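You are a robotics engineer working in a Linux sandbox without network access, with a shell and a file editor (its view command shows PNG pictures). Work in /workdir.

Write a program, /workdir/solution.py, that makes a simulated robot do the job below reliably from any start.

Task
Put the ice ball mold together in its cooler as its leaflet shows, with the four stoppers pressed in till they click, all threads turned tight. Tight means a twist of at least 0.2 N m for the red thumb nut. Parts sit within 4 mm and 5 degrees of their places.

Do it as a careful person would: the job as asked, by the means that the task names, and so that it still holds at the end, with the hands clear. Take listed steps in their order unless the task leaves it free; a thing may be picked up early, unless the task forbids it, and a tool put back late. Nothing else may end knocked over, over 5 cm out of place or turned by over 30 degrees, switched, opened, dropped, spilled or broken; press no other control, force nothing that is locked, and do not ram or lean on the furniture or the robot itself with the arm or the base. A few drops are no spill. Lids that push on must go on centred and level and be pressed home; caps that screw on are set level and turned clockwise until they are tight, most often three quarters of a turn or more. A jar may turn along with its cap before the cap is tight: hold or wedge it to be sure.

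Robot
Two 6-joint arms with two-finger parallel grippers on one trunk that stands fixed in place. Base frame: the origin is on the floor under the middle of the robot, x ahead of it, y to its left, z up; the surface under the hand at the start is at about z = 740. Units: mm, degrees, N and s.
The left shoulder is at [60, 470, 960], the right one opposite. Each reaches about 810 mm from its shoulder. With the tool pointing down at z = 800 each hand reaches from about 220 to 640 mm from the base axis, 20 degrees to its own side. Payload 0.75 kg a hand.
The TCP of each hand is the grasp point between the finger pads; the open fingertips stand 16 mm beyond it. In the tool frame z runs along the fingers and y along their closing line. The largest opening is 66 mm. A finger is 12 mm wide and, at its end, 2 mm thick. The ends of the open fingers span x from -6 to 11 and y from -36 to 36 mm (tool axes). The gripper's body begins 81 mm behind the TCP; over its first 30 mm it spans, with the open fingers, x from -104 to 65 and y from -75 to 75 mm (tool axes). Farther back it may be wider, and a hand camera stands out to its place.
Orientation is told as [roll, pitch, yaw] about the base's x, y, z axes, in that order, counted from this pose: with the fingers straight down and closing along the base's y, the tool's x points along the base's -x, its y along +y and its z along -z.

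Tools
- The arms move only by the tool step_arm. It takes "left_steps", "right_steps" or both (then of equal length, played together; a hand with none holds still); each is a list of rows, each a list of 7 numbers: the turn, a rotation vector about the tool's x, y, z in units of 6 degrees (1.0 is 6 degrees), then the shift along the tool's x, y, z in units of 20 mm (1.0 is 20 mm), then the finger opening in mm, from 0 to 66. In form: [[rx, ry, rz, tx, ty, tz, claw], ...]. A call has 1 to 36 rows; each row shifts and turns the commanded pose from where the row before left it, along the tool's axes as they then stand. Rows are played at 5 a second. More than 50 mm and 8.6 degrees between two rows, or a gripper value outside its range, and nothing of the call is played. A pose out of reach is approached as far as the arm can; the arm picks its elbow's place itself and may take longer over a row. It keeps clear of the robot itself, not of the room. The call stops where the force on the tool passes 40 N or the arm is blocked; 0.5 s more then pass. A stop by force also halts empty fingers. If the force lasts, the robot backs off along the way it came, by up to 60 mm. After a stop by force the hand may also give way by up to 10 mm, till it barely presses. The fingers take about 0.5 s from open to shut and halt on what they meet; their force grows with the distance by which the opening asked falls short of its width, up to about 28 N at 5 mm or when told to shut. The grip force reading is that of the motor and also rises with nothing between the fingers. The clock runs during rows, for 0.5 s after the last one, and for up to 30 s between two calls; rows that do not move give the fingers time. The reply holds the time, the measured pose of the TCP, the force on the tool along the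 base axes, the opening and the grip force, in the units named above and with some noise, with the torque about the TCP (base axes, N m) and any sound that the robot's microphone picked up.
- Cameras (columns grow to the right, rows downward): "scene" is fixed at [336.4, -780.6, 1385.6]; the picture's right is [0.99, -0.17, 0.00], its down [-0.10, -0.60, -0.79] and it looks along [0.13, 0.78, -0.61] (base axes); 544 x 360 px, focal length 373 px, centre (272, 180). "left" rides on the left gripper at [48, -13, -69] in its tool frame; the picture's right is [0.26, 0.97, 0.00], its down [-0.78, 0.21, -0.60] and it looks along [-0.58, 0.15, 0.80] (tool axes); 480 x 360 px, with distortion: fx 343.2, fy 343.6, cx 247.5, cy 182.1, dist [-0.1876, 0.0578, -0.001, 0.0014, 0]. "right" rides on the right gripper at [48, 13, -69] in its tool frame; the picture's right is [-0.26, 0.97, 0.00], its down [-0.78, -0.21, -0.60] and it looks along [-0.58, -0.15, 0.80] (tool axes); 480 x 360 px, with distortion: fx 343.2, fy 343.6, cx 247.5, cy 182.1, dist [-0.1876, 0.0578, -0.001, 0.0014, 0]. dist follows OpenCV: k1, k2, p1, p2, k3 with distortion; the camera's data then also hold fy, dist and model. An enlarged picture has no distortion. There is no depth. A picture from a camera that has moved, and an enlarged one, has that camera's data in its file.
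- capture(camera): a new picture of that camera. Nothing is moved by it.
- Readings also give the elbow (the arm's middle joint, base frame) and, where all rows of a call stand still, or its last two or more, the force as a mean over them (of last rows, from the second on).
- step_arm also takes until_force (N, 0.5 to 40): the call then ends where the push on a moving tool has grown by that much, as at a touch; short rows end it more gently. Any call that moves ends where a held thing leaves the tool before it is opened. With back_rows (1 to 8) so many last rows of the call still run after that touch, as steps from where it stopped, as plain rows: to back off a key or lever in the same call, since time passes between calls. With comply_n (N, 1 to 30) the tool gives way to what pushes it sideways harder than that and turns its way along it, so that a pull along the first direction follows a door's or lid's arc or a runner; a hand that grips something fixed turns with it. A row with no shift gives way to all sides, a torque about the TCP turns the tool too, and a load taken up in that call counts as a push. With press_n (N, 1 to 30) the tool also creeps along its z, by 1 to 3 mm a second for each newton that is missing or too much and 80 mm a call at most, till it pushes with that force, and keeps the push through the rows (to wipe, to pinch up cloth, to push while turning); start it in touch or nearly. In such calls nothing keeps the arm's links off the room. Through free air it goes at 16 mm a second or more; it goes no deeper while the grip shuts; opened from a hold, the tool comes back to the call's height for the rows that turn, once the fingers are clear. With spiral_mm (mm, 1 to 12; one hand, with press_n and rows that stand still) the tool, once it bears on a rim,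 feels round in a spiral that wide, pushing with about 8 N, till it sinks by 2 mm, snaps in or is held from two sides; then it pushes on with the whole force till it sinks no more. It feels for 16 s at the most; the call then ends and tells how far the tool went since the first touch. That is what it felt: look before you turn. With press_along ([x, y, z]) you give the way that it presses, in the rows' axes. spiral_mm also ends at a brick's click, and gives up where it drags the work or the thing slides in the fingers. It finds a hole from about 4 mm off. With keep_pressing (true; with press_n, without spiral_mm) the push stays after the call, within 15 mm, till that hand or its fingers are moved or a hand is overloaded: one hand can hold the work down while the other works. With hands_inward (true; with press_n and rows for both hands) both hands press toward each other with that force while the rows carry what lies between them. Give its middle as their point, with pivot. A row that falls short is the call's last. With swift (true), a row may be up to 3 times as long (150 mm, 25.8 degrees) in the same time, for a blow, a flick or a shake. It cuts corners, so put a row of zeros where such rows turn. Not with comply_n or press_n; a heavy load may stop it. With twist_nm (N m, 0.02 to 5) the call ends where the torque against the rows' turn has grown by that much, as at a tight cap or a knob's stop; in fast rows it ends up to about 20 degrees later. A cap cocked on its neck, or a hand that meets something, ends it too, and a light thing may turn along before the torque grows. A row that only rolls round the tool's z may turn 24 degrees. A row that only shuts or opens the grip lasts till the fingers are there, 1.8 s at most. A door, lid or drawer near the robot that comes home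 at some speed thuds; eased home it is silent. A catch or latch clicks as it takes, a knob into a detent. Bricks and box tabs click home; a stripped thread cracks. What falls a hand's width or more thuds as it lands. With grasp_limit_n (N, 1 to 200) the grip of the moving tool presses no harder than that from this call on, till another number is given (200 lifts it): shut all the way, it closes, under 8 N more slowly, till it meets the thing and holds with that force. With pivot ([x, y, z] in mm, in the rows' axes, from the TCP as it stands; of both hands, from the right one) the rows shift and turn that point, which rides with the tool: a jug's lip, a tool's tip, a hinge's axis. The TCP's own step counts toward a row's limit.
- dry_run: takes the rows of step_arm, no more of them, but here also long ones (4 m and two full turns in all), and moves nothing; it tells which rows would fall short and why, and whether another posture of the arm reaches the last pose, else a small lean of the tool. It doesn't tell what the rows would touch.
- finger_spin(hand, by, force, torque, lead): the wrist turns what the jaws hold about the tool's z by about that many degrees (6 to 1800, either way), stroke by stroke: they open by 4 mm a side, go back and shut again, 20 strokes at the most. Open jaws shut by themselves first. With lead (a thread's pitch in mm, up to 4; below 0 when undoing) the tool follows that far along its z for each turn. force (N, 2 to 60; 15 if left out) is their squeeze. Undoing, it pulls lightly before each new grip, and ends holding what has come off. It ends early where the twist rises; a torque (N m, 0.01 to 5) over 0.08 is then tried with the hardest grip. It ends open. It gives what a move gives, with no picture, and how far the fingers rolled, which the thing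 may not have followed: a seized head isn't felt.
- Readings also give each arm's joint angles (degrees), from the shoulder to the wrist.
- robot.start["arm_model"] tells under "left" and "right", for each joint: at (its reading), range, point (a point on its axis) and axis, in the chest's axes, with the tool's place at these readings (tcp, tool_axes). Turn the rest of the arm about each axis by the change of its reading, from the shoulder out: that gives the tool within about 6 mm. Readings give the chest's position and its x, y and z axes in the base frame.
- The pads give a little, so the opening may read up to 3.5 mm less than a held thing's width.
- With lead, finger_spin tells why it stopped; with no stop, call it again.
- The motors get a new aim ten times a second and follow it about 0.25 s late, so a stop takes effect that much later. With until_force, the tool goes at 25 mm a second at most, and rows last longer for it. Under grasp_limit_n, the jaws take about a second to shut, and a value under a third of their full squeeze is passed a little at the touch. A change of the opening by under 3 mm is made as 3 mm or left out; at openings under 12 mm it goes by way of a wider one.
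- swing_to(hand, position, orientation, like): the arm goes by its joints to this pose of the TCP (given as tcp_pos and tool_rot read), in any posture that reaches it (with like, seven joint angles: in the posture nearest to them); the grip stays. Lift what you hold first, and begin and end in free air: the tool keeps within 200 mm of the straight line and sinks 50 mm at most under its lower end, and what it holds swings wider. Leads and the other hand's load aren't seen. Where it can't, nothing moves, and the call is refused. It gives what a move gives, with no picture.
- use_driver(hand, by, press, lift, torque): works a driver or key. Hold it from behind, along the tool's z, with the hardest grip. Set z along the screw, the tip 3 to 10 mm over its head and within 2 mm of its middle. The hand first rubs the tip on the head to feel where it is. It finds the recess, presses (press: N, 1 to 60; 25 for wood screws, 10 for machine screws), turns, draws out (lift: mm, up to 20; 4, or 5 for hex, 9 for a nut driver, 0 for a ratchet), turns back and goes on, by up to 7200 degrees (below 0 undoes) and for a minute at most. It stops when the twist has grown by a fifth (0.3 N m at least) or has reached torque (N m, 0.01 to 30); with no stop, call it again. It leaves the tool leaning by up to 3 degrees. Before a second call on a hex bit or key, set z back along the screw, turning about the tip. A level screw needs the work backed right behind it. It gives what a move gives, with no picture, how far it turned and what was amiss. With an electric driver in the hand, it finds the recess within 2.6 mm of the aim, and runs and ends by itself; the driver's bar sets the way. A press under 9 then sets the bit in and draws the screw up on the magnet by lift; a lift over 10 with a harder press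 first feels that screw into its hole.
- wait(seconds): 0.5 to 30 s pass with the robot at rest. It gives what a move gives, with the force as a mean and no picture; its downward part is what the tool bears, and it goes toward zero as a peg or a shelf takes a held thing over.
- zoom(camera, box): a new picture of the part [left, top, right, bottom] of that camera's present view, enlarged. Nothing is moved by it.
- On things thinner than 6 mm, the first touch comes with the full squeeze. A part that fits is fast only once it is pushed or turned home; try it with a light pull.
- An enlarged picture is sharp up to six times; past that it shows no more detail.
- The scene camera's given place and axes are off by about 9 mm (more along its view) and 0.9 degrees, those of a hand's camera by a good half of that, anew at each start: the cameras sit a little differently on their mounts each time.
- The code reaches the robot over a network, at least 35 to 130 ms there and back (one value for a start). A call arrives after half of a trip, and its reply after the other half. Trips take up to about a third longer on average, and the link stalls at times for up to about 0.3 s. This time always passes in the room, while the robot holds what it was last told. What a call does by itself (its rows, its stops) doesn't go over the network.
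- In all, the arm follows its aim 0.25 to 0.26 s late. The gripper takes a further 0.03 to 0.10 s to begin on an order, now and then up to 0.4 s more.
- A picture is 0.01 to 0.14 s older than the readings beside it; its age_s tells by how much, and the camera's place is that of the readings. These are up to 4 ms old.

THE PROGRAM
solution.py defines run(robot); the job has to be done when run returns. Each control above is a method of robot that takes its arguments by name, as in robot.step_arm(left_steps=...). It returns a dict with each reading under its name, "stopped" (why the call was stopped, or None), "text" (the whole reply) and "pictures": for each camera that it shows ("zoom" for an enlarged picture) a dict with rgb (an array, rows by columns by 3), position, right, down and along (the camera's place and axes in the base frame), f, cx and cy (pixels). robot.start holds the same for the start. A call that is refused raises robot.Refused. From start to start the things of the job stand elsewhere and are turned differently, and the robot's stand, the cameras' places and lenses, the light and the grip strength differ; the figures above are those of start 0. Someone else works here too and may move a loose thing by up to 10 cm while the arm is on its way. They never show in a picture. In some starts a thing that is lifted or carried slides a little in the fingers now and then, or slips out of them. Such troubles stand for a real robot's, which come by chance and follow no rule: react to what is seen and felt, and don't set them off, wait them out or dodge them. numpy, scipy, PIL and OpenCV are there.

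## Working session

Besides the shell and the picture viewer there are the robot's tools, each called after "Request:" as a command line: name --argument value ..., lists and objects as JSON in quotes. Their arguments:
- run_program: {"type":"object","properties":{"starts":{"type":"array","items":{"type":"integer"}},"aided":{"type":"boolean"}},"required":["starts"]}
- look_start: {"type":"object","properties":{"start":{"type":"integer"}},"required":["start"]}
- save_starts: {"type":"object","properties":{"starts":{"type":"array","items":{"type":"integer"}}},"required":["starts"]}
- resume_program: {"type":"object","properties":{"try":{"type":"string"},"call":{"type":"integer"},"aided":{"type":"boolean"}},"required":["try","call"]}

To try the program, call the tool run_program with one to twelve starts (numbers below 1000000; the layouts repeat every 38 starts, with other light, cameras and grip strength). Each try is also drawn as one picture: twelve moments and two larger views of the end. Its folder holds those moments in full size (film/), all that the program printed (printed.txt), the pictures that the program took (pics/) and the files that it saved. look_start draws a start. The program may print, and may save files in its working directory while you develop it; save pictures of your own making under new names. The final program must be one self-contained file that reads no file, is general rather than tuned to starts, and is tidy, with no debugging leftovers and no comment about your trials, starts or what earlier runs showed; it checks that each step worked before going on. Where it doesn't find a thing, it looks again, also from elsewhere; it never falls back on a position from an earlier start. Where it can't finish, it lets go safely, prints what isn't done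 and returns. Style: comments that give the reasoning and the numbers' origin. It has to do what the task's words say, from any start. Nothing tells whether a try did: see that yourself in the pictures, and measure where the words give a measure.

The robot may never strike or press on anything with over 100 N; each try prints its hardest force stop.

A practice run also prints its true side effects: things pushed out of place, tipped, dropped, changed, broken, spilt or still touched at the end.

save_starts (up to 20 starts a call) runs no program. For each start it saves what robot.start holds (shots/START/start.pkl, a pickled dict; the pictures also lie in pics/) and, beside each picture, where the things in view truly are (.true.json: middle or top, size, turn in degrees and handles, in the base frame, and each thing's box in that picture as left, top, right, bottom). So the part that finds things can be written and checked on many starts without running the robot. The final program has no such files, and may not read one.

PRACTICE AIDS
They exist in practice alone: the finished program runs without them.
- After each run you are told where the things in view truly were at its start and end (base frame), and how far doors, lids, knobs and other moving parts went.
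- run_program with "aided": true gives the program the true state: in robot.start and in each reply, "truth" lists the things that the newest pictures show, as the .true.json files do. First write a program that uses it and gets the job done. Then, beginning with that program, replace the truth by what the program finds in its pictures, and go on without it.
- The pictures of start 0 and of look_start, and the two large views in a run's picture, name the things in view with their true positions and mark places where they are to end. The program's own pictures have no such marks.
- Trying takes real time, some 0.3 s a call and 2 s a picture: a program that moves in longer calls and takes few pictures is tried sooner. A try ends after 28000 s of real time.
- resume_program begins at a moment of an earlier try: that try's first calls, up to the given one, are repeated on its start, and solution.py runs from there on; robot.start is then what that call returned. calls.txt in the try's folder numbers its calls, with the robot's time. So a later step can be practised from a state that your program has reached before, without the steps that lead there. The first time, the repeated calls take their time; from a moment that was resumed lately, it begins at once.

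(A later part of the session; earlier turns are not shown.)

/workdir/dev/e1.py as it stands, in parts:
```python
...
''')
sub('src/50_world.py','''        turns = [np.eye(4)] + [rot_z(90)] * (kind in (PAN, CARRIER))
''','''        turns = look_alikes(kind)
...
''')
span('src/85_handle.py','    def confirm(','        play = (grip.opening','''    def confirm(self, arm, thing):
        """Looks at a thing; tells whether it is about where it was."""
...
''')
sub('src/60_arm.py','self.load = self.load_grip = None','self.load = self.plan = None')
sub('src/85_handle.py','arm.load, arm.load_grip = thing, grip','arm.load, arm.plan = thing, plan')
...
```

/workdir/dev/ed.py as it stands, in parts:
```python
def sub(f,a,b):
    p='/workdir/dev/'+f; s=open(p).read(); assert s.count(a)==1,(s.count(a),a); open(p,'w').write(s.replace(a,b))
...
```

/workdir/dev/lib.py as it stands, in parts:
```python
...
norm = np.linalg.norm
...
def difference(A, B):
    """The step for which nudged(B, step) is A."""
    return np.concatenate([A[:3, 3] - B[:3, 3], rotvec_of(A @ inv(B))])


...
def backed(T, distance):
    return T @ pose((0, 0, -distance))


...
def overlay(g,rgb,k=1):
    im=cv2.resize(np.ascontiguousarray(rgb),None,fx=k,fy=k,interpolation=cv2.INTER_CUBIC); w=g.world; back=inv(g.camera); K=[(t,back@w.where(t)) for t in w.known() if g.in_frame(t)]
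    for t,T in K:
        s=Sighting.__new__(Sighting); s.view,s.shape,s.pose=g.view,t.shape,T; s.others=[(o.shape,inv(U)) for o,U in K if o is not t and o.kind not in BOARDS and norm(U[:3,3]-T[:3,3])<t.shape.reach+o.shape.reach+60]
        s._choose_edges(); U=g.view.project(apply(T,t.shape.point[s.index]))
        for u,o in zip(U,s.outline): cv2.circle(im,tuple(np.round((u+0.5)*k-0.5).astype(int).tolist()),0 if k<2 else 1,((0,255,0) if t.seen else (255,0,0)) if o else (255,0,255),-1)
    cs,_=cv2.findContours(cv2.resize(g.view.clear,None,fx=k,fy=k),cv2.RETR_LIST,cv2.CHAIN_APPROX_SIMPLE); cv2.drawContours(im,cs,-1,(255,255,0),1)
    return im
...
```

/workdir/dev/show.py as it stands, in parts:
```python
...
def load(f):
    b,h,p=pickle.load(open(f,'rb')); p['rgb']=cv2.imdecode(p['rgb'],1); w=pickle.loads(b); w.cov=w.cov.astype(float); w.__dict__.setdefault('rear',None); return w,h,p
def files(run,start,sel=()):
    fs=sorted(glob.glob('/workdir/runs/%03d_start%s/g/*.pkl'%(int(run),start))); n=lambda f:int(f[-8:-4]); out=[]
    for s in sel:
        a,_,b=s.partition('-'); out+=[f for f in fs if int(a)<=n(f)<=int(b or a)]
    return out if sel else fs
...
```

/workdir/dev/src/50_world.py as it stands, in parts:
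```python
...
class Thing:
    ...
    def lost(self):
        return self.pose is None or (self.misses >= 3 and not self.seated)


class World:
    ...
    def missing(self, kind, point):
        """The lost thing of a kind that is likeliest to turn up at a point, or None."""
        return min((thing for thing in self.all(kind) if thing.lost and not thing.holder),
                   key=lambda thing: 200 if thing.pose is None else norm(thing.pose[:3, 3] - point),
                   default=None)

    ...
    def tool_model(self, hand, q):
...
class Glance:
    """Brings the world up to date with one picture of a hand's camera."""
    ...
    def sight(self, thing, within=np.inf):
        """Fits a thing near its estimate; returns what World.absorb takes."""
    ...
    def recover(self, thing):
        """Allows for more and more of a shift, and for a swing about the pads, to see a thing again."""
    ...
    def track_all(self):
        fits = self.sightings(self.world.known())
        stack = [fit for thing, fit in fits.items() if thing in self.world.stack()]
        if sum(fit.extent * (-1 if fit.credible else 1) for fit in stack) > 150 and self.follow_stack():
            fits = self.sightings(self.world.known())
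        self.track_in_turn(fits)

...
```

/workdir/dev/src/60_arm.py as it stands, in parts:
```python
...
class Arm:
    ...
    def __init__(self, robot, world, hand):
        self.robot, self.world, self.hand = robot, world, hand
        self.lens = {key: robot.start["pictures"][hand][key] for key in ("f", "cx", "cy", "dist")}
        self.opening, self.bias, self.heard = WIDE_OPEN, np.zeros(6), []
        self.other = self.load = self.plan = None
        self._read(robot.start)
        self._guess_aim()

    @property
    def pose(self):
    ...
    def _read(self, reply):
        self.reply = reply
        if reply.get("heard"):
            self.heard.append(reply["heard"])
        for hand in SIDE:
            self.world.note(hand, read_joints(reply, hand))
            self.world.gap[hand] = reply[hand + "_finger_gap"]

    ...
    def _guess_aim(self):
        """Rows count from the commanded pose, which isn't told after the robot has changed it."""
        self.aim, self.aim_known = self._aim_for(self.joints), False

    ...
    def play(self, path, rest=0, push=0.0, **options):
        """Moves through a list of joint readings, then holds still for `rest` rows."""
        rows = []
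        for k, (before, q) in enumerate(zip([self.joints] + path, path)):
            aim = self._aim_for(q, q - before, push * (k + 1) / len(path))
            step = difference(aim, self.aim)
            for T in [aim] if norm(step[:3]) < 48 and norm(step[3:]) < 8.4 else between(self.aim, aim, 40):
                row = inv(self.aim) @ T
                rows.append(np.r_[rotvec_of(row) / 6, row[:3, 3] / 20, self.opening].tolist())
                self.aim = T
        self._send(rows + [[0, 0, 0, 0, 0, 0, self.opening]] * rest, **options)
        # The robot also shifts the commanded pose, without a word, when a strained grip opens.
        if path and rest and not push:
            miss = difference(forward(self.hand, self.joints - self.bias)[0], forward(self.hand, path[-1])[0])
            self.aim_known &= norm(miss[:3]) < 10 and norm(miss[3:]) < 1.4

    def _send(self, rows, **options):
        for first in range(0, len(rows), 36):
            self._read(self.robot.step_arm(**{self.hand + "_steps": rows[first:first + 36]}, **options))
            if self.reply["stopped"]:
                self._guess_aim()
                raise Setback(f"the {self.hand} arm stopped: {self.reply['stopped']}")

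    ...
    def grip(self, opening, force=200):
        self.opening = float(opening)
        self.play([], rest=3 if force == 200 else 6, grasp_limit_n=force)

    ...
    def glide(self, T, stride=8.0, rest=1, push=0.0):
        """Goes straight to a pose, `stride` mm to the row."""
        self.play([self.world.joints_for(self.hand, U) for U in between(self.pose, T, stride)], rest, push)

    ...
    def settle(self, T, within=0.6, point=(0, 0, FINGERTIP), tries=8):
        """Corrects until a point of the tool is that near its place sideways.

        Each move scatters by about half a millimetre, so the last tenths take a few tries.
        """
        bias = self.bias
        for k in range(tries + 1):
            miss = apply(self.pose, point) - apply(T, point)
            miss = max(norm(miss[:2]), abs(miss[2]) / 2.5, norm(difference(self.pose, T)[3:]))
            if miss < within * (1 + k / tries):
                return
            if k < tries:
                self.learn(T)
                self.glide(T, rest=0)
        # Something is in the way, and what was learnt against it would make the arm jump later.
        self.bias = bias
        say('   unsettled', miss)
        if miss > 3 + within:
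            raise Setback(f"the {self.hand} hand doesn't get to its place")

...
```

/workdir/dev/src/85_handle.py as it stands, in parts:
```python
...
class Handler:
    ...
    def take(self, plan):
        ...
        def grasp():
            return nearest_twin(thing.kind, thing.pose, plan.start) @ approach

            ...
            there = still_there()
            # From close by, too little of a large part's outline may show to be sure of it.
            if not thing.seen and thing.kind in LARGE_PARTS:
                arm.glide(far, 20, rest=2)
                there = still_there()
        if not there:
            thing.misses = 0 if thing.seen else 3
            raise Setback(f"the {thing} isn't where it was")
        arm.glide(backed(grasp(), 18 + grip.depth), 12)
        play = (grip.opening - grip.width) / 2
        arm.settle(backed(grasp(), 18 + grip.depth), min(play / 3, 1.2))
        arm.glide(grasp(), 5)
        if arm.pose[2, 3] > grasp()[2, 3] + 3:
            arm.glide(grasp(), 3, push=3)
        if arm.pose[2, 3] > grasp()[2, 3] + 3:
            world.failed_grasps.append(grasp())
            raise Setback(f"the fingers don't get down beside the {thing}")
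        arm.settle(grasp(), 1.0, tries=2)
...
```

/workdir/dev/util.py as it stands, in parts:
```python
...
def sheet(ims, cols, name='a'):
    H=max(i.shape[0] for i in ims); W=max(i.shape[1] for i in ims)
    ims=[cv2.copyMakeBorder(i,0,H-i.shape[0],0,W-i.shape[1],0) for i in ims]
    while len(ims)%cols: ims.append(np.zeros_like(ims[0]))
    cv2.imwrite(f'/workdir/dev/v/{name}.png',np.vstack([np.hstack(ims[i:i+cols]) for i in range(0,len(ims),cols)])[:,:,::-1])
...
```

View /workdir/dev/v/a.png

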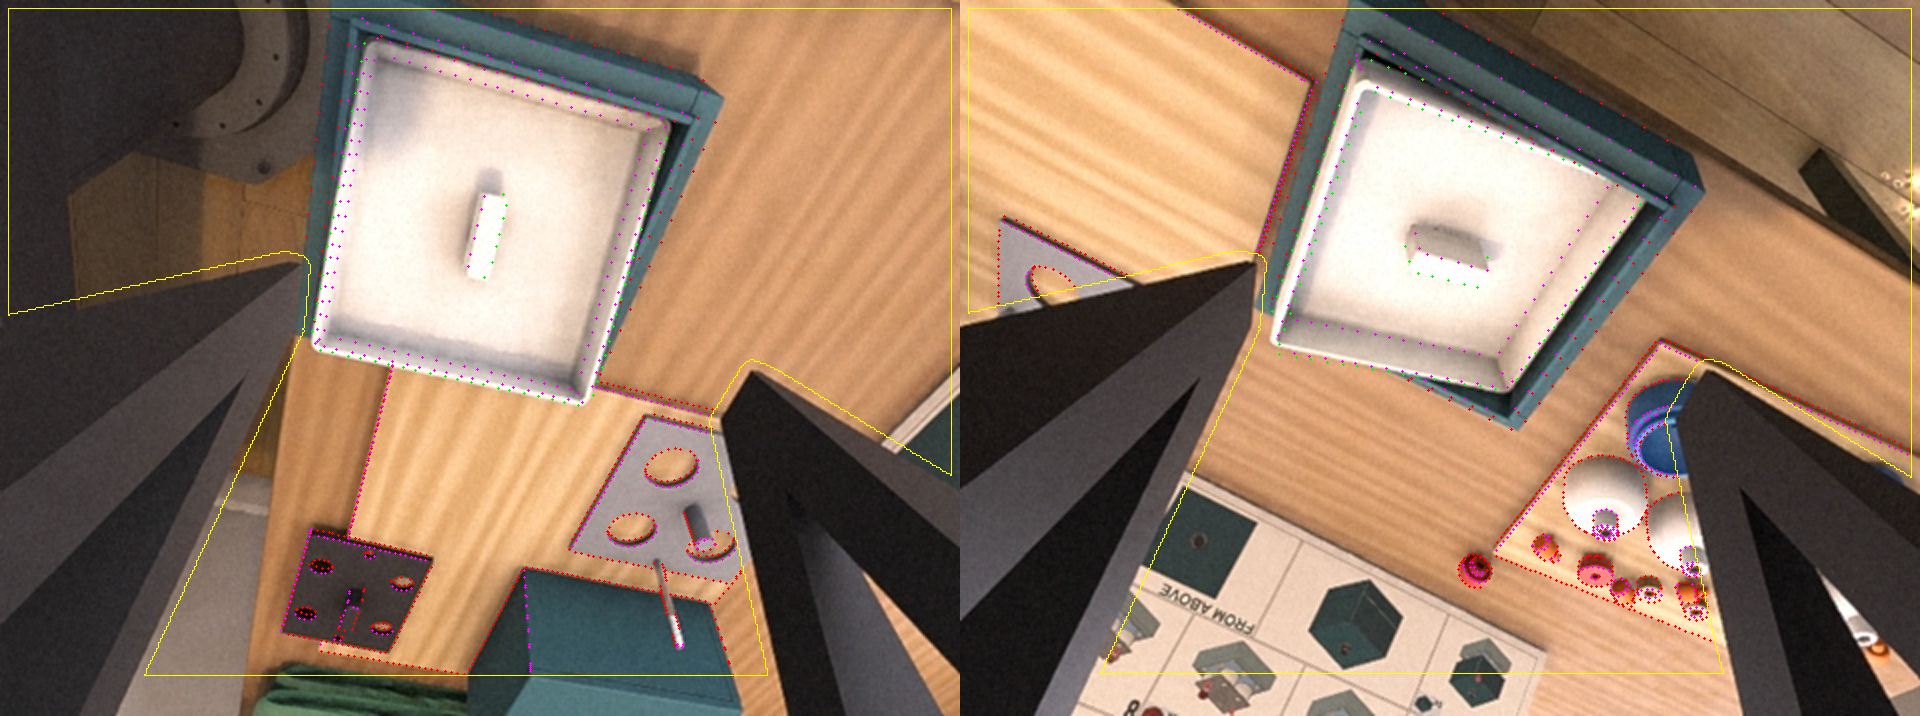

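```bash
cd /workdir/dev && export OMP_NUM_THREADS=1; cat > t28.py <<'E'
# the last picture before each 'took' of a large part
from show import *
import re
for d in sorted(glob.glob('/workdir/runs/035_start*')):
    s=d.split('start')[1]; out=[]
    for l in open(d+'/log.txt'):
        m=re.match(r'\s*(\d+).* took (cooler|water pan|carrier|clamp plate|hood) gap (\S+)',l)
        if m:
            f=[f for f in files(35,s) if int(f[-8:-4])<int(m[1])][-1]; w,h,p=load(f); g=Glance(w,h,p); t=next(t for t in w.things if t.kind.name==m[2]); fit=g.sight(t)[0]; g.track_all()
            out.append('%s%s %s %.2f/%.2f/%.2f'%(m[2].split()[-1][:3],'!' if float(m[3])<3 else '','ok' if t.seen else 'NO',fit.share,fit.support,fit.fill))
    print(s,' | '.join(out))
E
python t28.py
```

```text
155 coo! NO 0.32/0.07/0.66 | coo ok 0.36/0.92/0.99 | pan ok 0.31/0.80/1.00 | car ok 0.44/0.83/0.70 | pla ok 0.41/0.81/0.91 | hoo ok 0.45/0.89/0.95
156 coo ok 0.33/0.89/0.86 | pan ok 0.36/0.64/0.72 | car ok 0.47/0.87/0.82 | pla ok 0.42/0.92/0.95 | hoo ok 0.42/0.94/0.93
159 coo ok 0.33/0.84/1.00 | pan ok 0.40/0.71/1.00 | car ok 0.54/0.81/0.72 | pla ok 0.46/0.91/0.94 | hoo ok 0.42/0.91/0.91
164 coo ok 0.32/0.94/1.00 | pan ok 0.44/0.91/1.00 | car ok 0.59/0.81/0.83 | pla ok 0.50/0.90/1.00 | hoo ok 0.40/0.93/0.96
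165 coo ok 0.49/0.73/0.99 | pan ok 0.22/0.70/1.00 | car ok 0.49/0.86/0.85 | pla ok 0.45/0.84/1.00 | pla ok 0.44/0.93/0.99 | hoo ok 0.37/0.89/0.97
167 coo! NO 0.29/0.16/0.66 | coo ok 0.30/0.92/1.00 | pan ok 0.28/0.91/1.00 | car ok 0.39/0.89/0.79 | pla ok 0.35/0.96/0.96 | hoo ok 0.37/0.96/0.93
171 coo ok 0.35/0.81/1.00 | pan ok 0.32/0.58/0.66 | car ok 0.52/0.83/0.71 | pla ok 0.41/0.92/0.95 | hoo ok 0.36/0.96/0.93
173 coo ok 0.34/0.82/1.00 | pan ok 0.30/0.85/1.00 | car ok 0.40/0.84/0.78 | pla ok 0.35/0.91/0.93 | hoo ok 0.36/0.88/0.94
175 coo ok 0.33/0.82/0.91 | pan ok 0.29/0.90/1.00 | car ok 0.39/0.81/0.64 | pla ok 0.37/0.92/0.89 | hoo ok 0.34/0.90/0.93
177 coo ok 0.37/0.88/0.99 | pan ok 0.32/0.89/0.99
178 coo ok 0.34/0.84/1.00 | pan ok 0.42/0.88/1.00 | car ok 0.49/0.85/0.86 | pla ok 0.40/0.90/0.97 | hoo ok 0.38/0.92/0.95
188 coo ok 0.35/0.87/0.77 | pan ok 0.41/0.88/1.00 | car ok 0.57/0.84/0.81 | pla ok 0.46/0.90/0.93 | hoo ok 0.42/0.91/0.94
```

```bash
cd /workdir/dev && export OMP_NUM_THREADS=1 OPENBLAS_NUM_THREADS=1; cat > t29.py <<'E'
from show import *
ims=[]
for s,c in (('177','117'),('177','129'),('177','139'),('177','118'),('167','182'),('167','196'),('167','209'),('167','183')):
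    w,h,p=load(files(35,s,[c])[0]); g=Glance(w,h,p); g.track_all(); t=next(t for t in w.things if t.holder); print(s,c,t.seen,t.misses); t0=time.time()
    if not t.seen: g.recover(t)
    ims.append(overlay(g,p['rgb']))
sheet(ims,4)
E
python t29.py v=1 | grep -v "miss "; (timeout 500 python dry.py 2 4 13 25 31 > /tmp/d1.txt 2>&1 &  timeout 500 python dry.py 0 3 7 18 24 > /tmp/d2.txt 2>&1; wait); cat /tmp/d1.txt /tmp/d2.txt
```

```text
177 117 False 3
   recover water pan True 0.8592890186639472 [ -2.59   0.12  -4.01  -0.21 -17.54   0.04]
177 129 False 6
   recover water pan True 0.8817991071272928 [ -3.13   0.18  -5.07  -0.46 -19.08   0.08]
177 139 False 7
   recover water pan True 0.9183351107349315 [ -2.75   0.04  -4.53   0.11 -17.69   0.19]
177 118 False 3
   recover water pan False -inf [0. 0. 0. 0. 0. 0.]
167 182 False 1
   recover carrier True 0.8628766004240532 [-2.62 -0.24  0.22  0.29 -5.58  0.22]
167 196 False 1
   recover carrier True 0.8240262268859185 [-2.32 -0.36  0.77  0.43 -5.25  0.45]
167 209 False 1
   recover carrier True 0.8643169439652152 [-3.29  0.15 -0.72 -0.15 -6.55  0.22]
167 183 True 0
2 coo^0 @434,9(+6) pla3 sto5 sto9 sto^8 sto8 sto^8 sto7 |  | 4 26s
4 coo^0 @431,8(+3) sto5 sto5 sto8 sto^8 sto8 |  | 2 22s
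13 coo^1 @423,83(-4) pan5 car^9 car4 pla^3 pla5 sto3 sto3 sto8 sto9 hoo3 |  | 3 24s
25 coo^0 @381,109(+3) pan4 car5 pla3 sto10 sto^7 sto7 sto^8 sto7 hoo3 |  | 5 25s
31 pan4 coo^0 @382,109(+4) pan4 car5 pla5 sto^9 sto6 hoo4 |  | 3 25s
0 coo^0 @343,21(+15) sto3 sto^11 sto7 sto^13 sto7 |  | 5 26s
3 coo^0R @381,-42(+3) nut3 sto6 sto10 sto^9 sto8 sto^10 sto8 |  | 4 23s
7 coo^0 @346,9(+18) sto3 sto3 sto^7 sto7 sto^12 sto7 |  | 4 24s
18 coo^0 @337,108(+9) car4 pla3 sto^7 sto6 |  | 3 22s
24 coo^0 @376,111(-1) pan3 car5 pla5 sto^9 sto7 sto^9 sto6 hoo3 |  | 4 25s
```

View /workdir/dev/v/a.png

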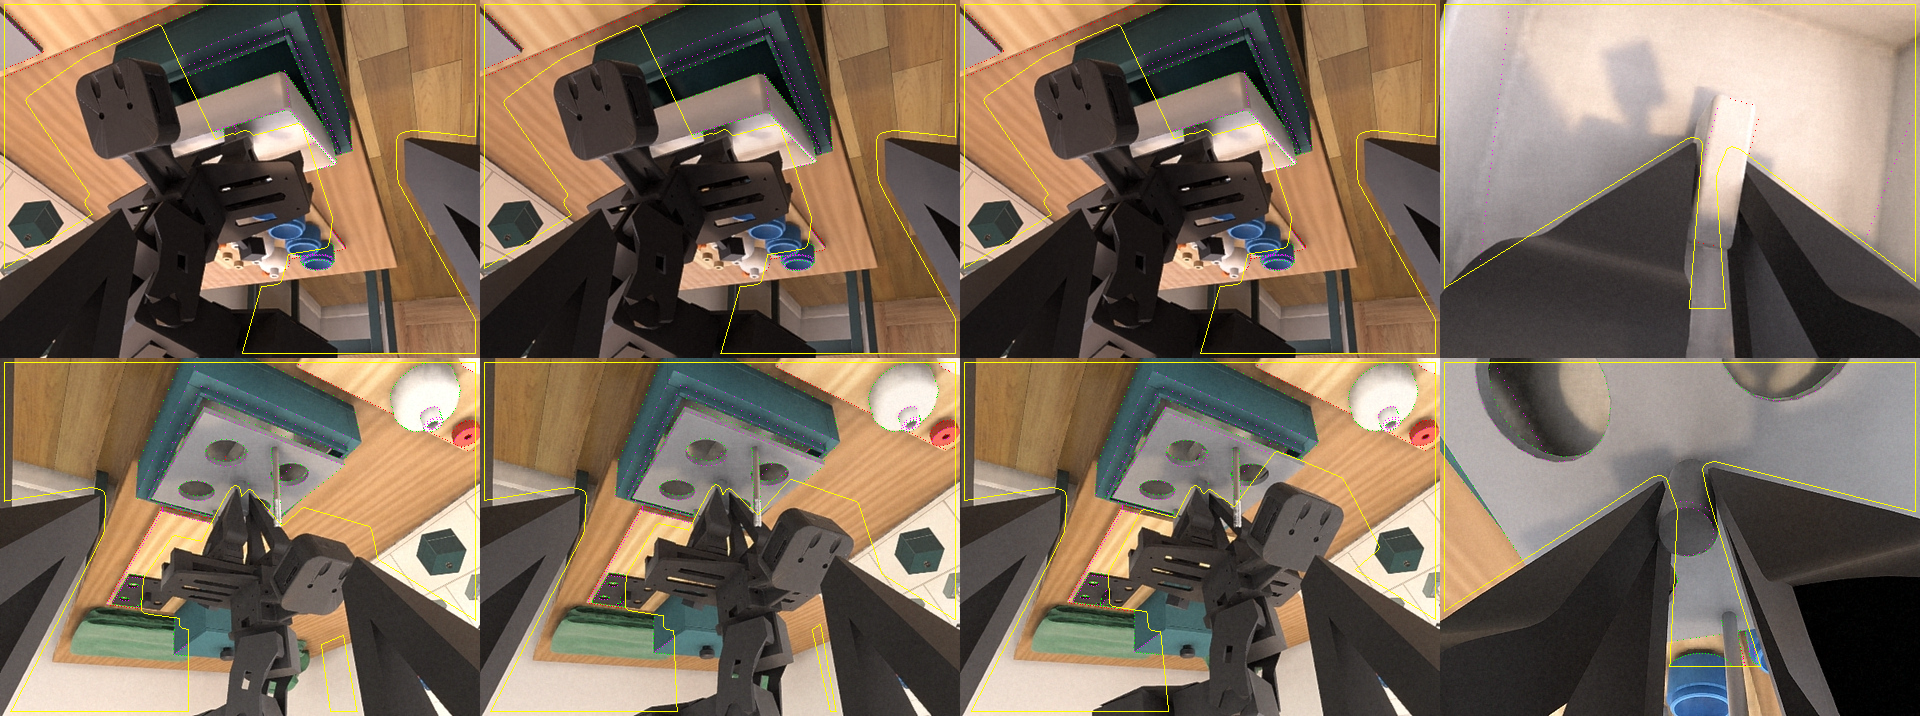

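```bash
cd /workdir/dev && export OMP_NUM_THREADS=1 OPENBLAS_NUM_THREADS=1; cat > e2.py <<'E'
from ed import *
sub('src/50_world.py','(self.misses >= 3 and not self.seated)','(self.misses >= 3 and not (self.seated or self.holder))')
sub('src/50_world.py','if thing.lost and not thing.holder),','if thing.lost),')
sub('src/60_arm.py','''        self._read(robot.start)
        self._guess_aim()
''','''        self._read(robot.start)
        self._guess_aim()
        self.wanted = self.joints
''')
sub('src/60_arm.py','''                self.aim = T
        self._send(rows''','''                self.aim, self.wanted = T, q
        self._send(rows''')
sub('src/60_arm.py','''        bias = self.bias
        for k in range(tries + 1):''','''        if norm(difference(T, self.world.tool_model(self.hand, self.wanted)[0])) > 3:
            self.glide(T, 5)
        bias = self.bias
        for k in range(tries + 1):''')
sub('src/85_handle.py','''        arm.glide(backed(grasp(), 18 + grip.depth), 12)
''','')
E
python e2.py; sed 's/^LAST=99/LAST=4/' xc.py > xs.py; sh build.sh xs.py; python dry.py 4
```

```text
4 coo^0 @431,9(+3) sto5 sto5 sto8 sto^8 sto8 |  | 2 22s
```

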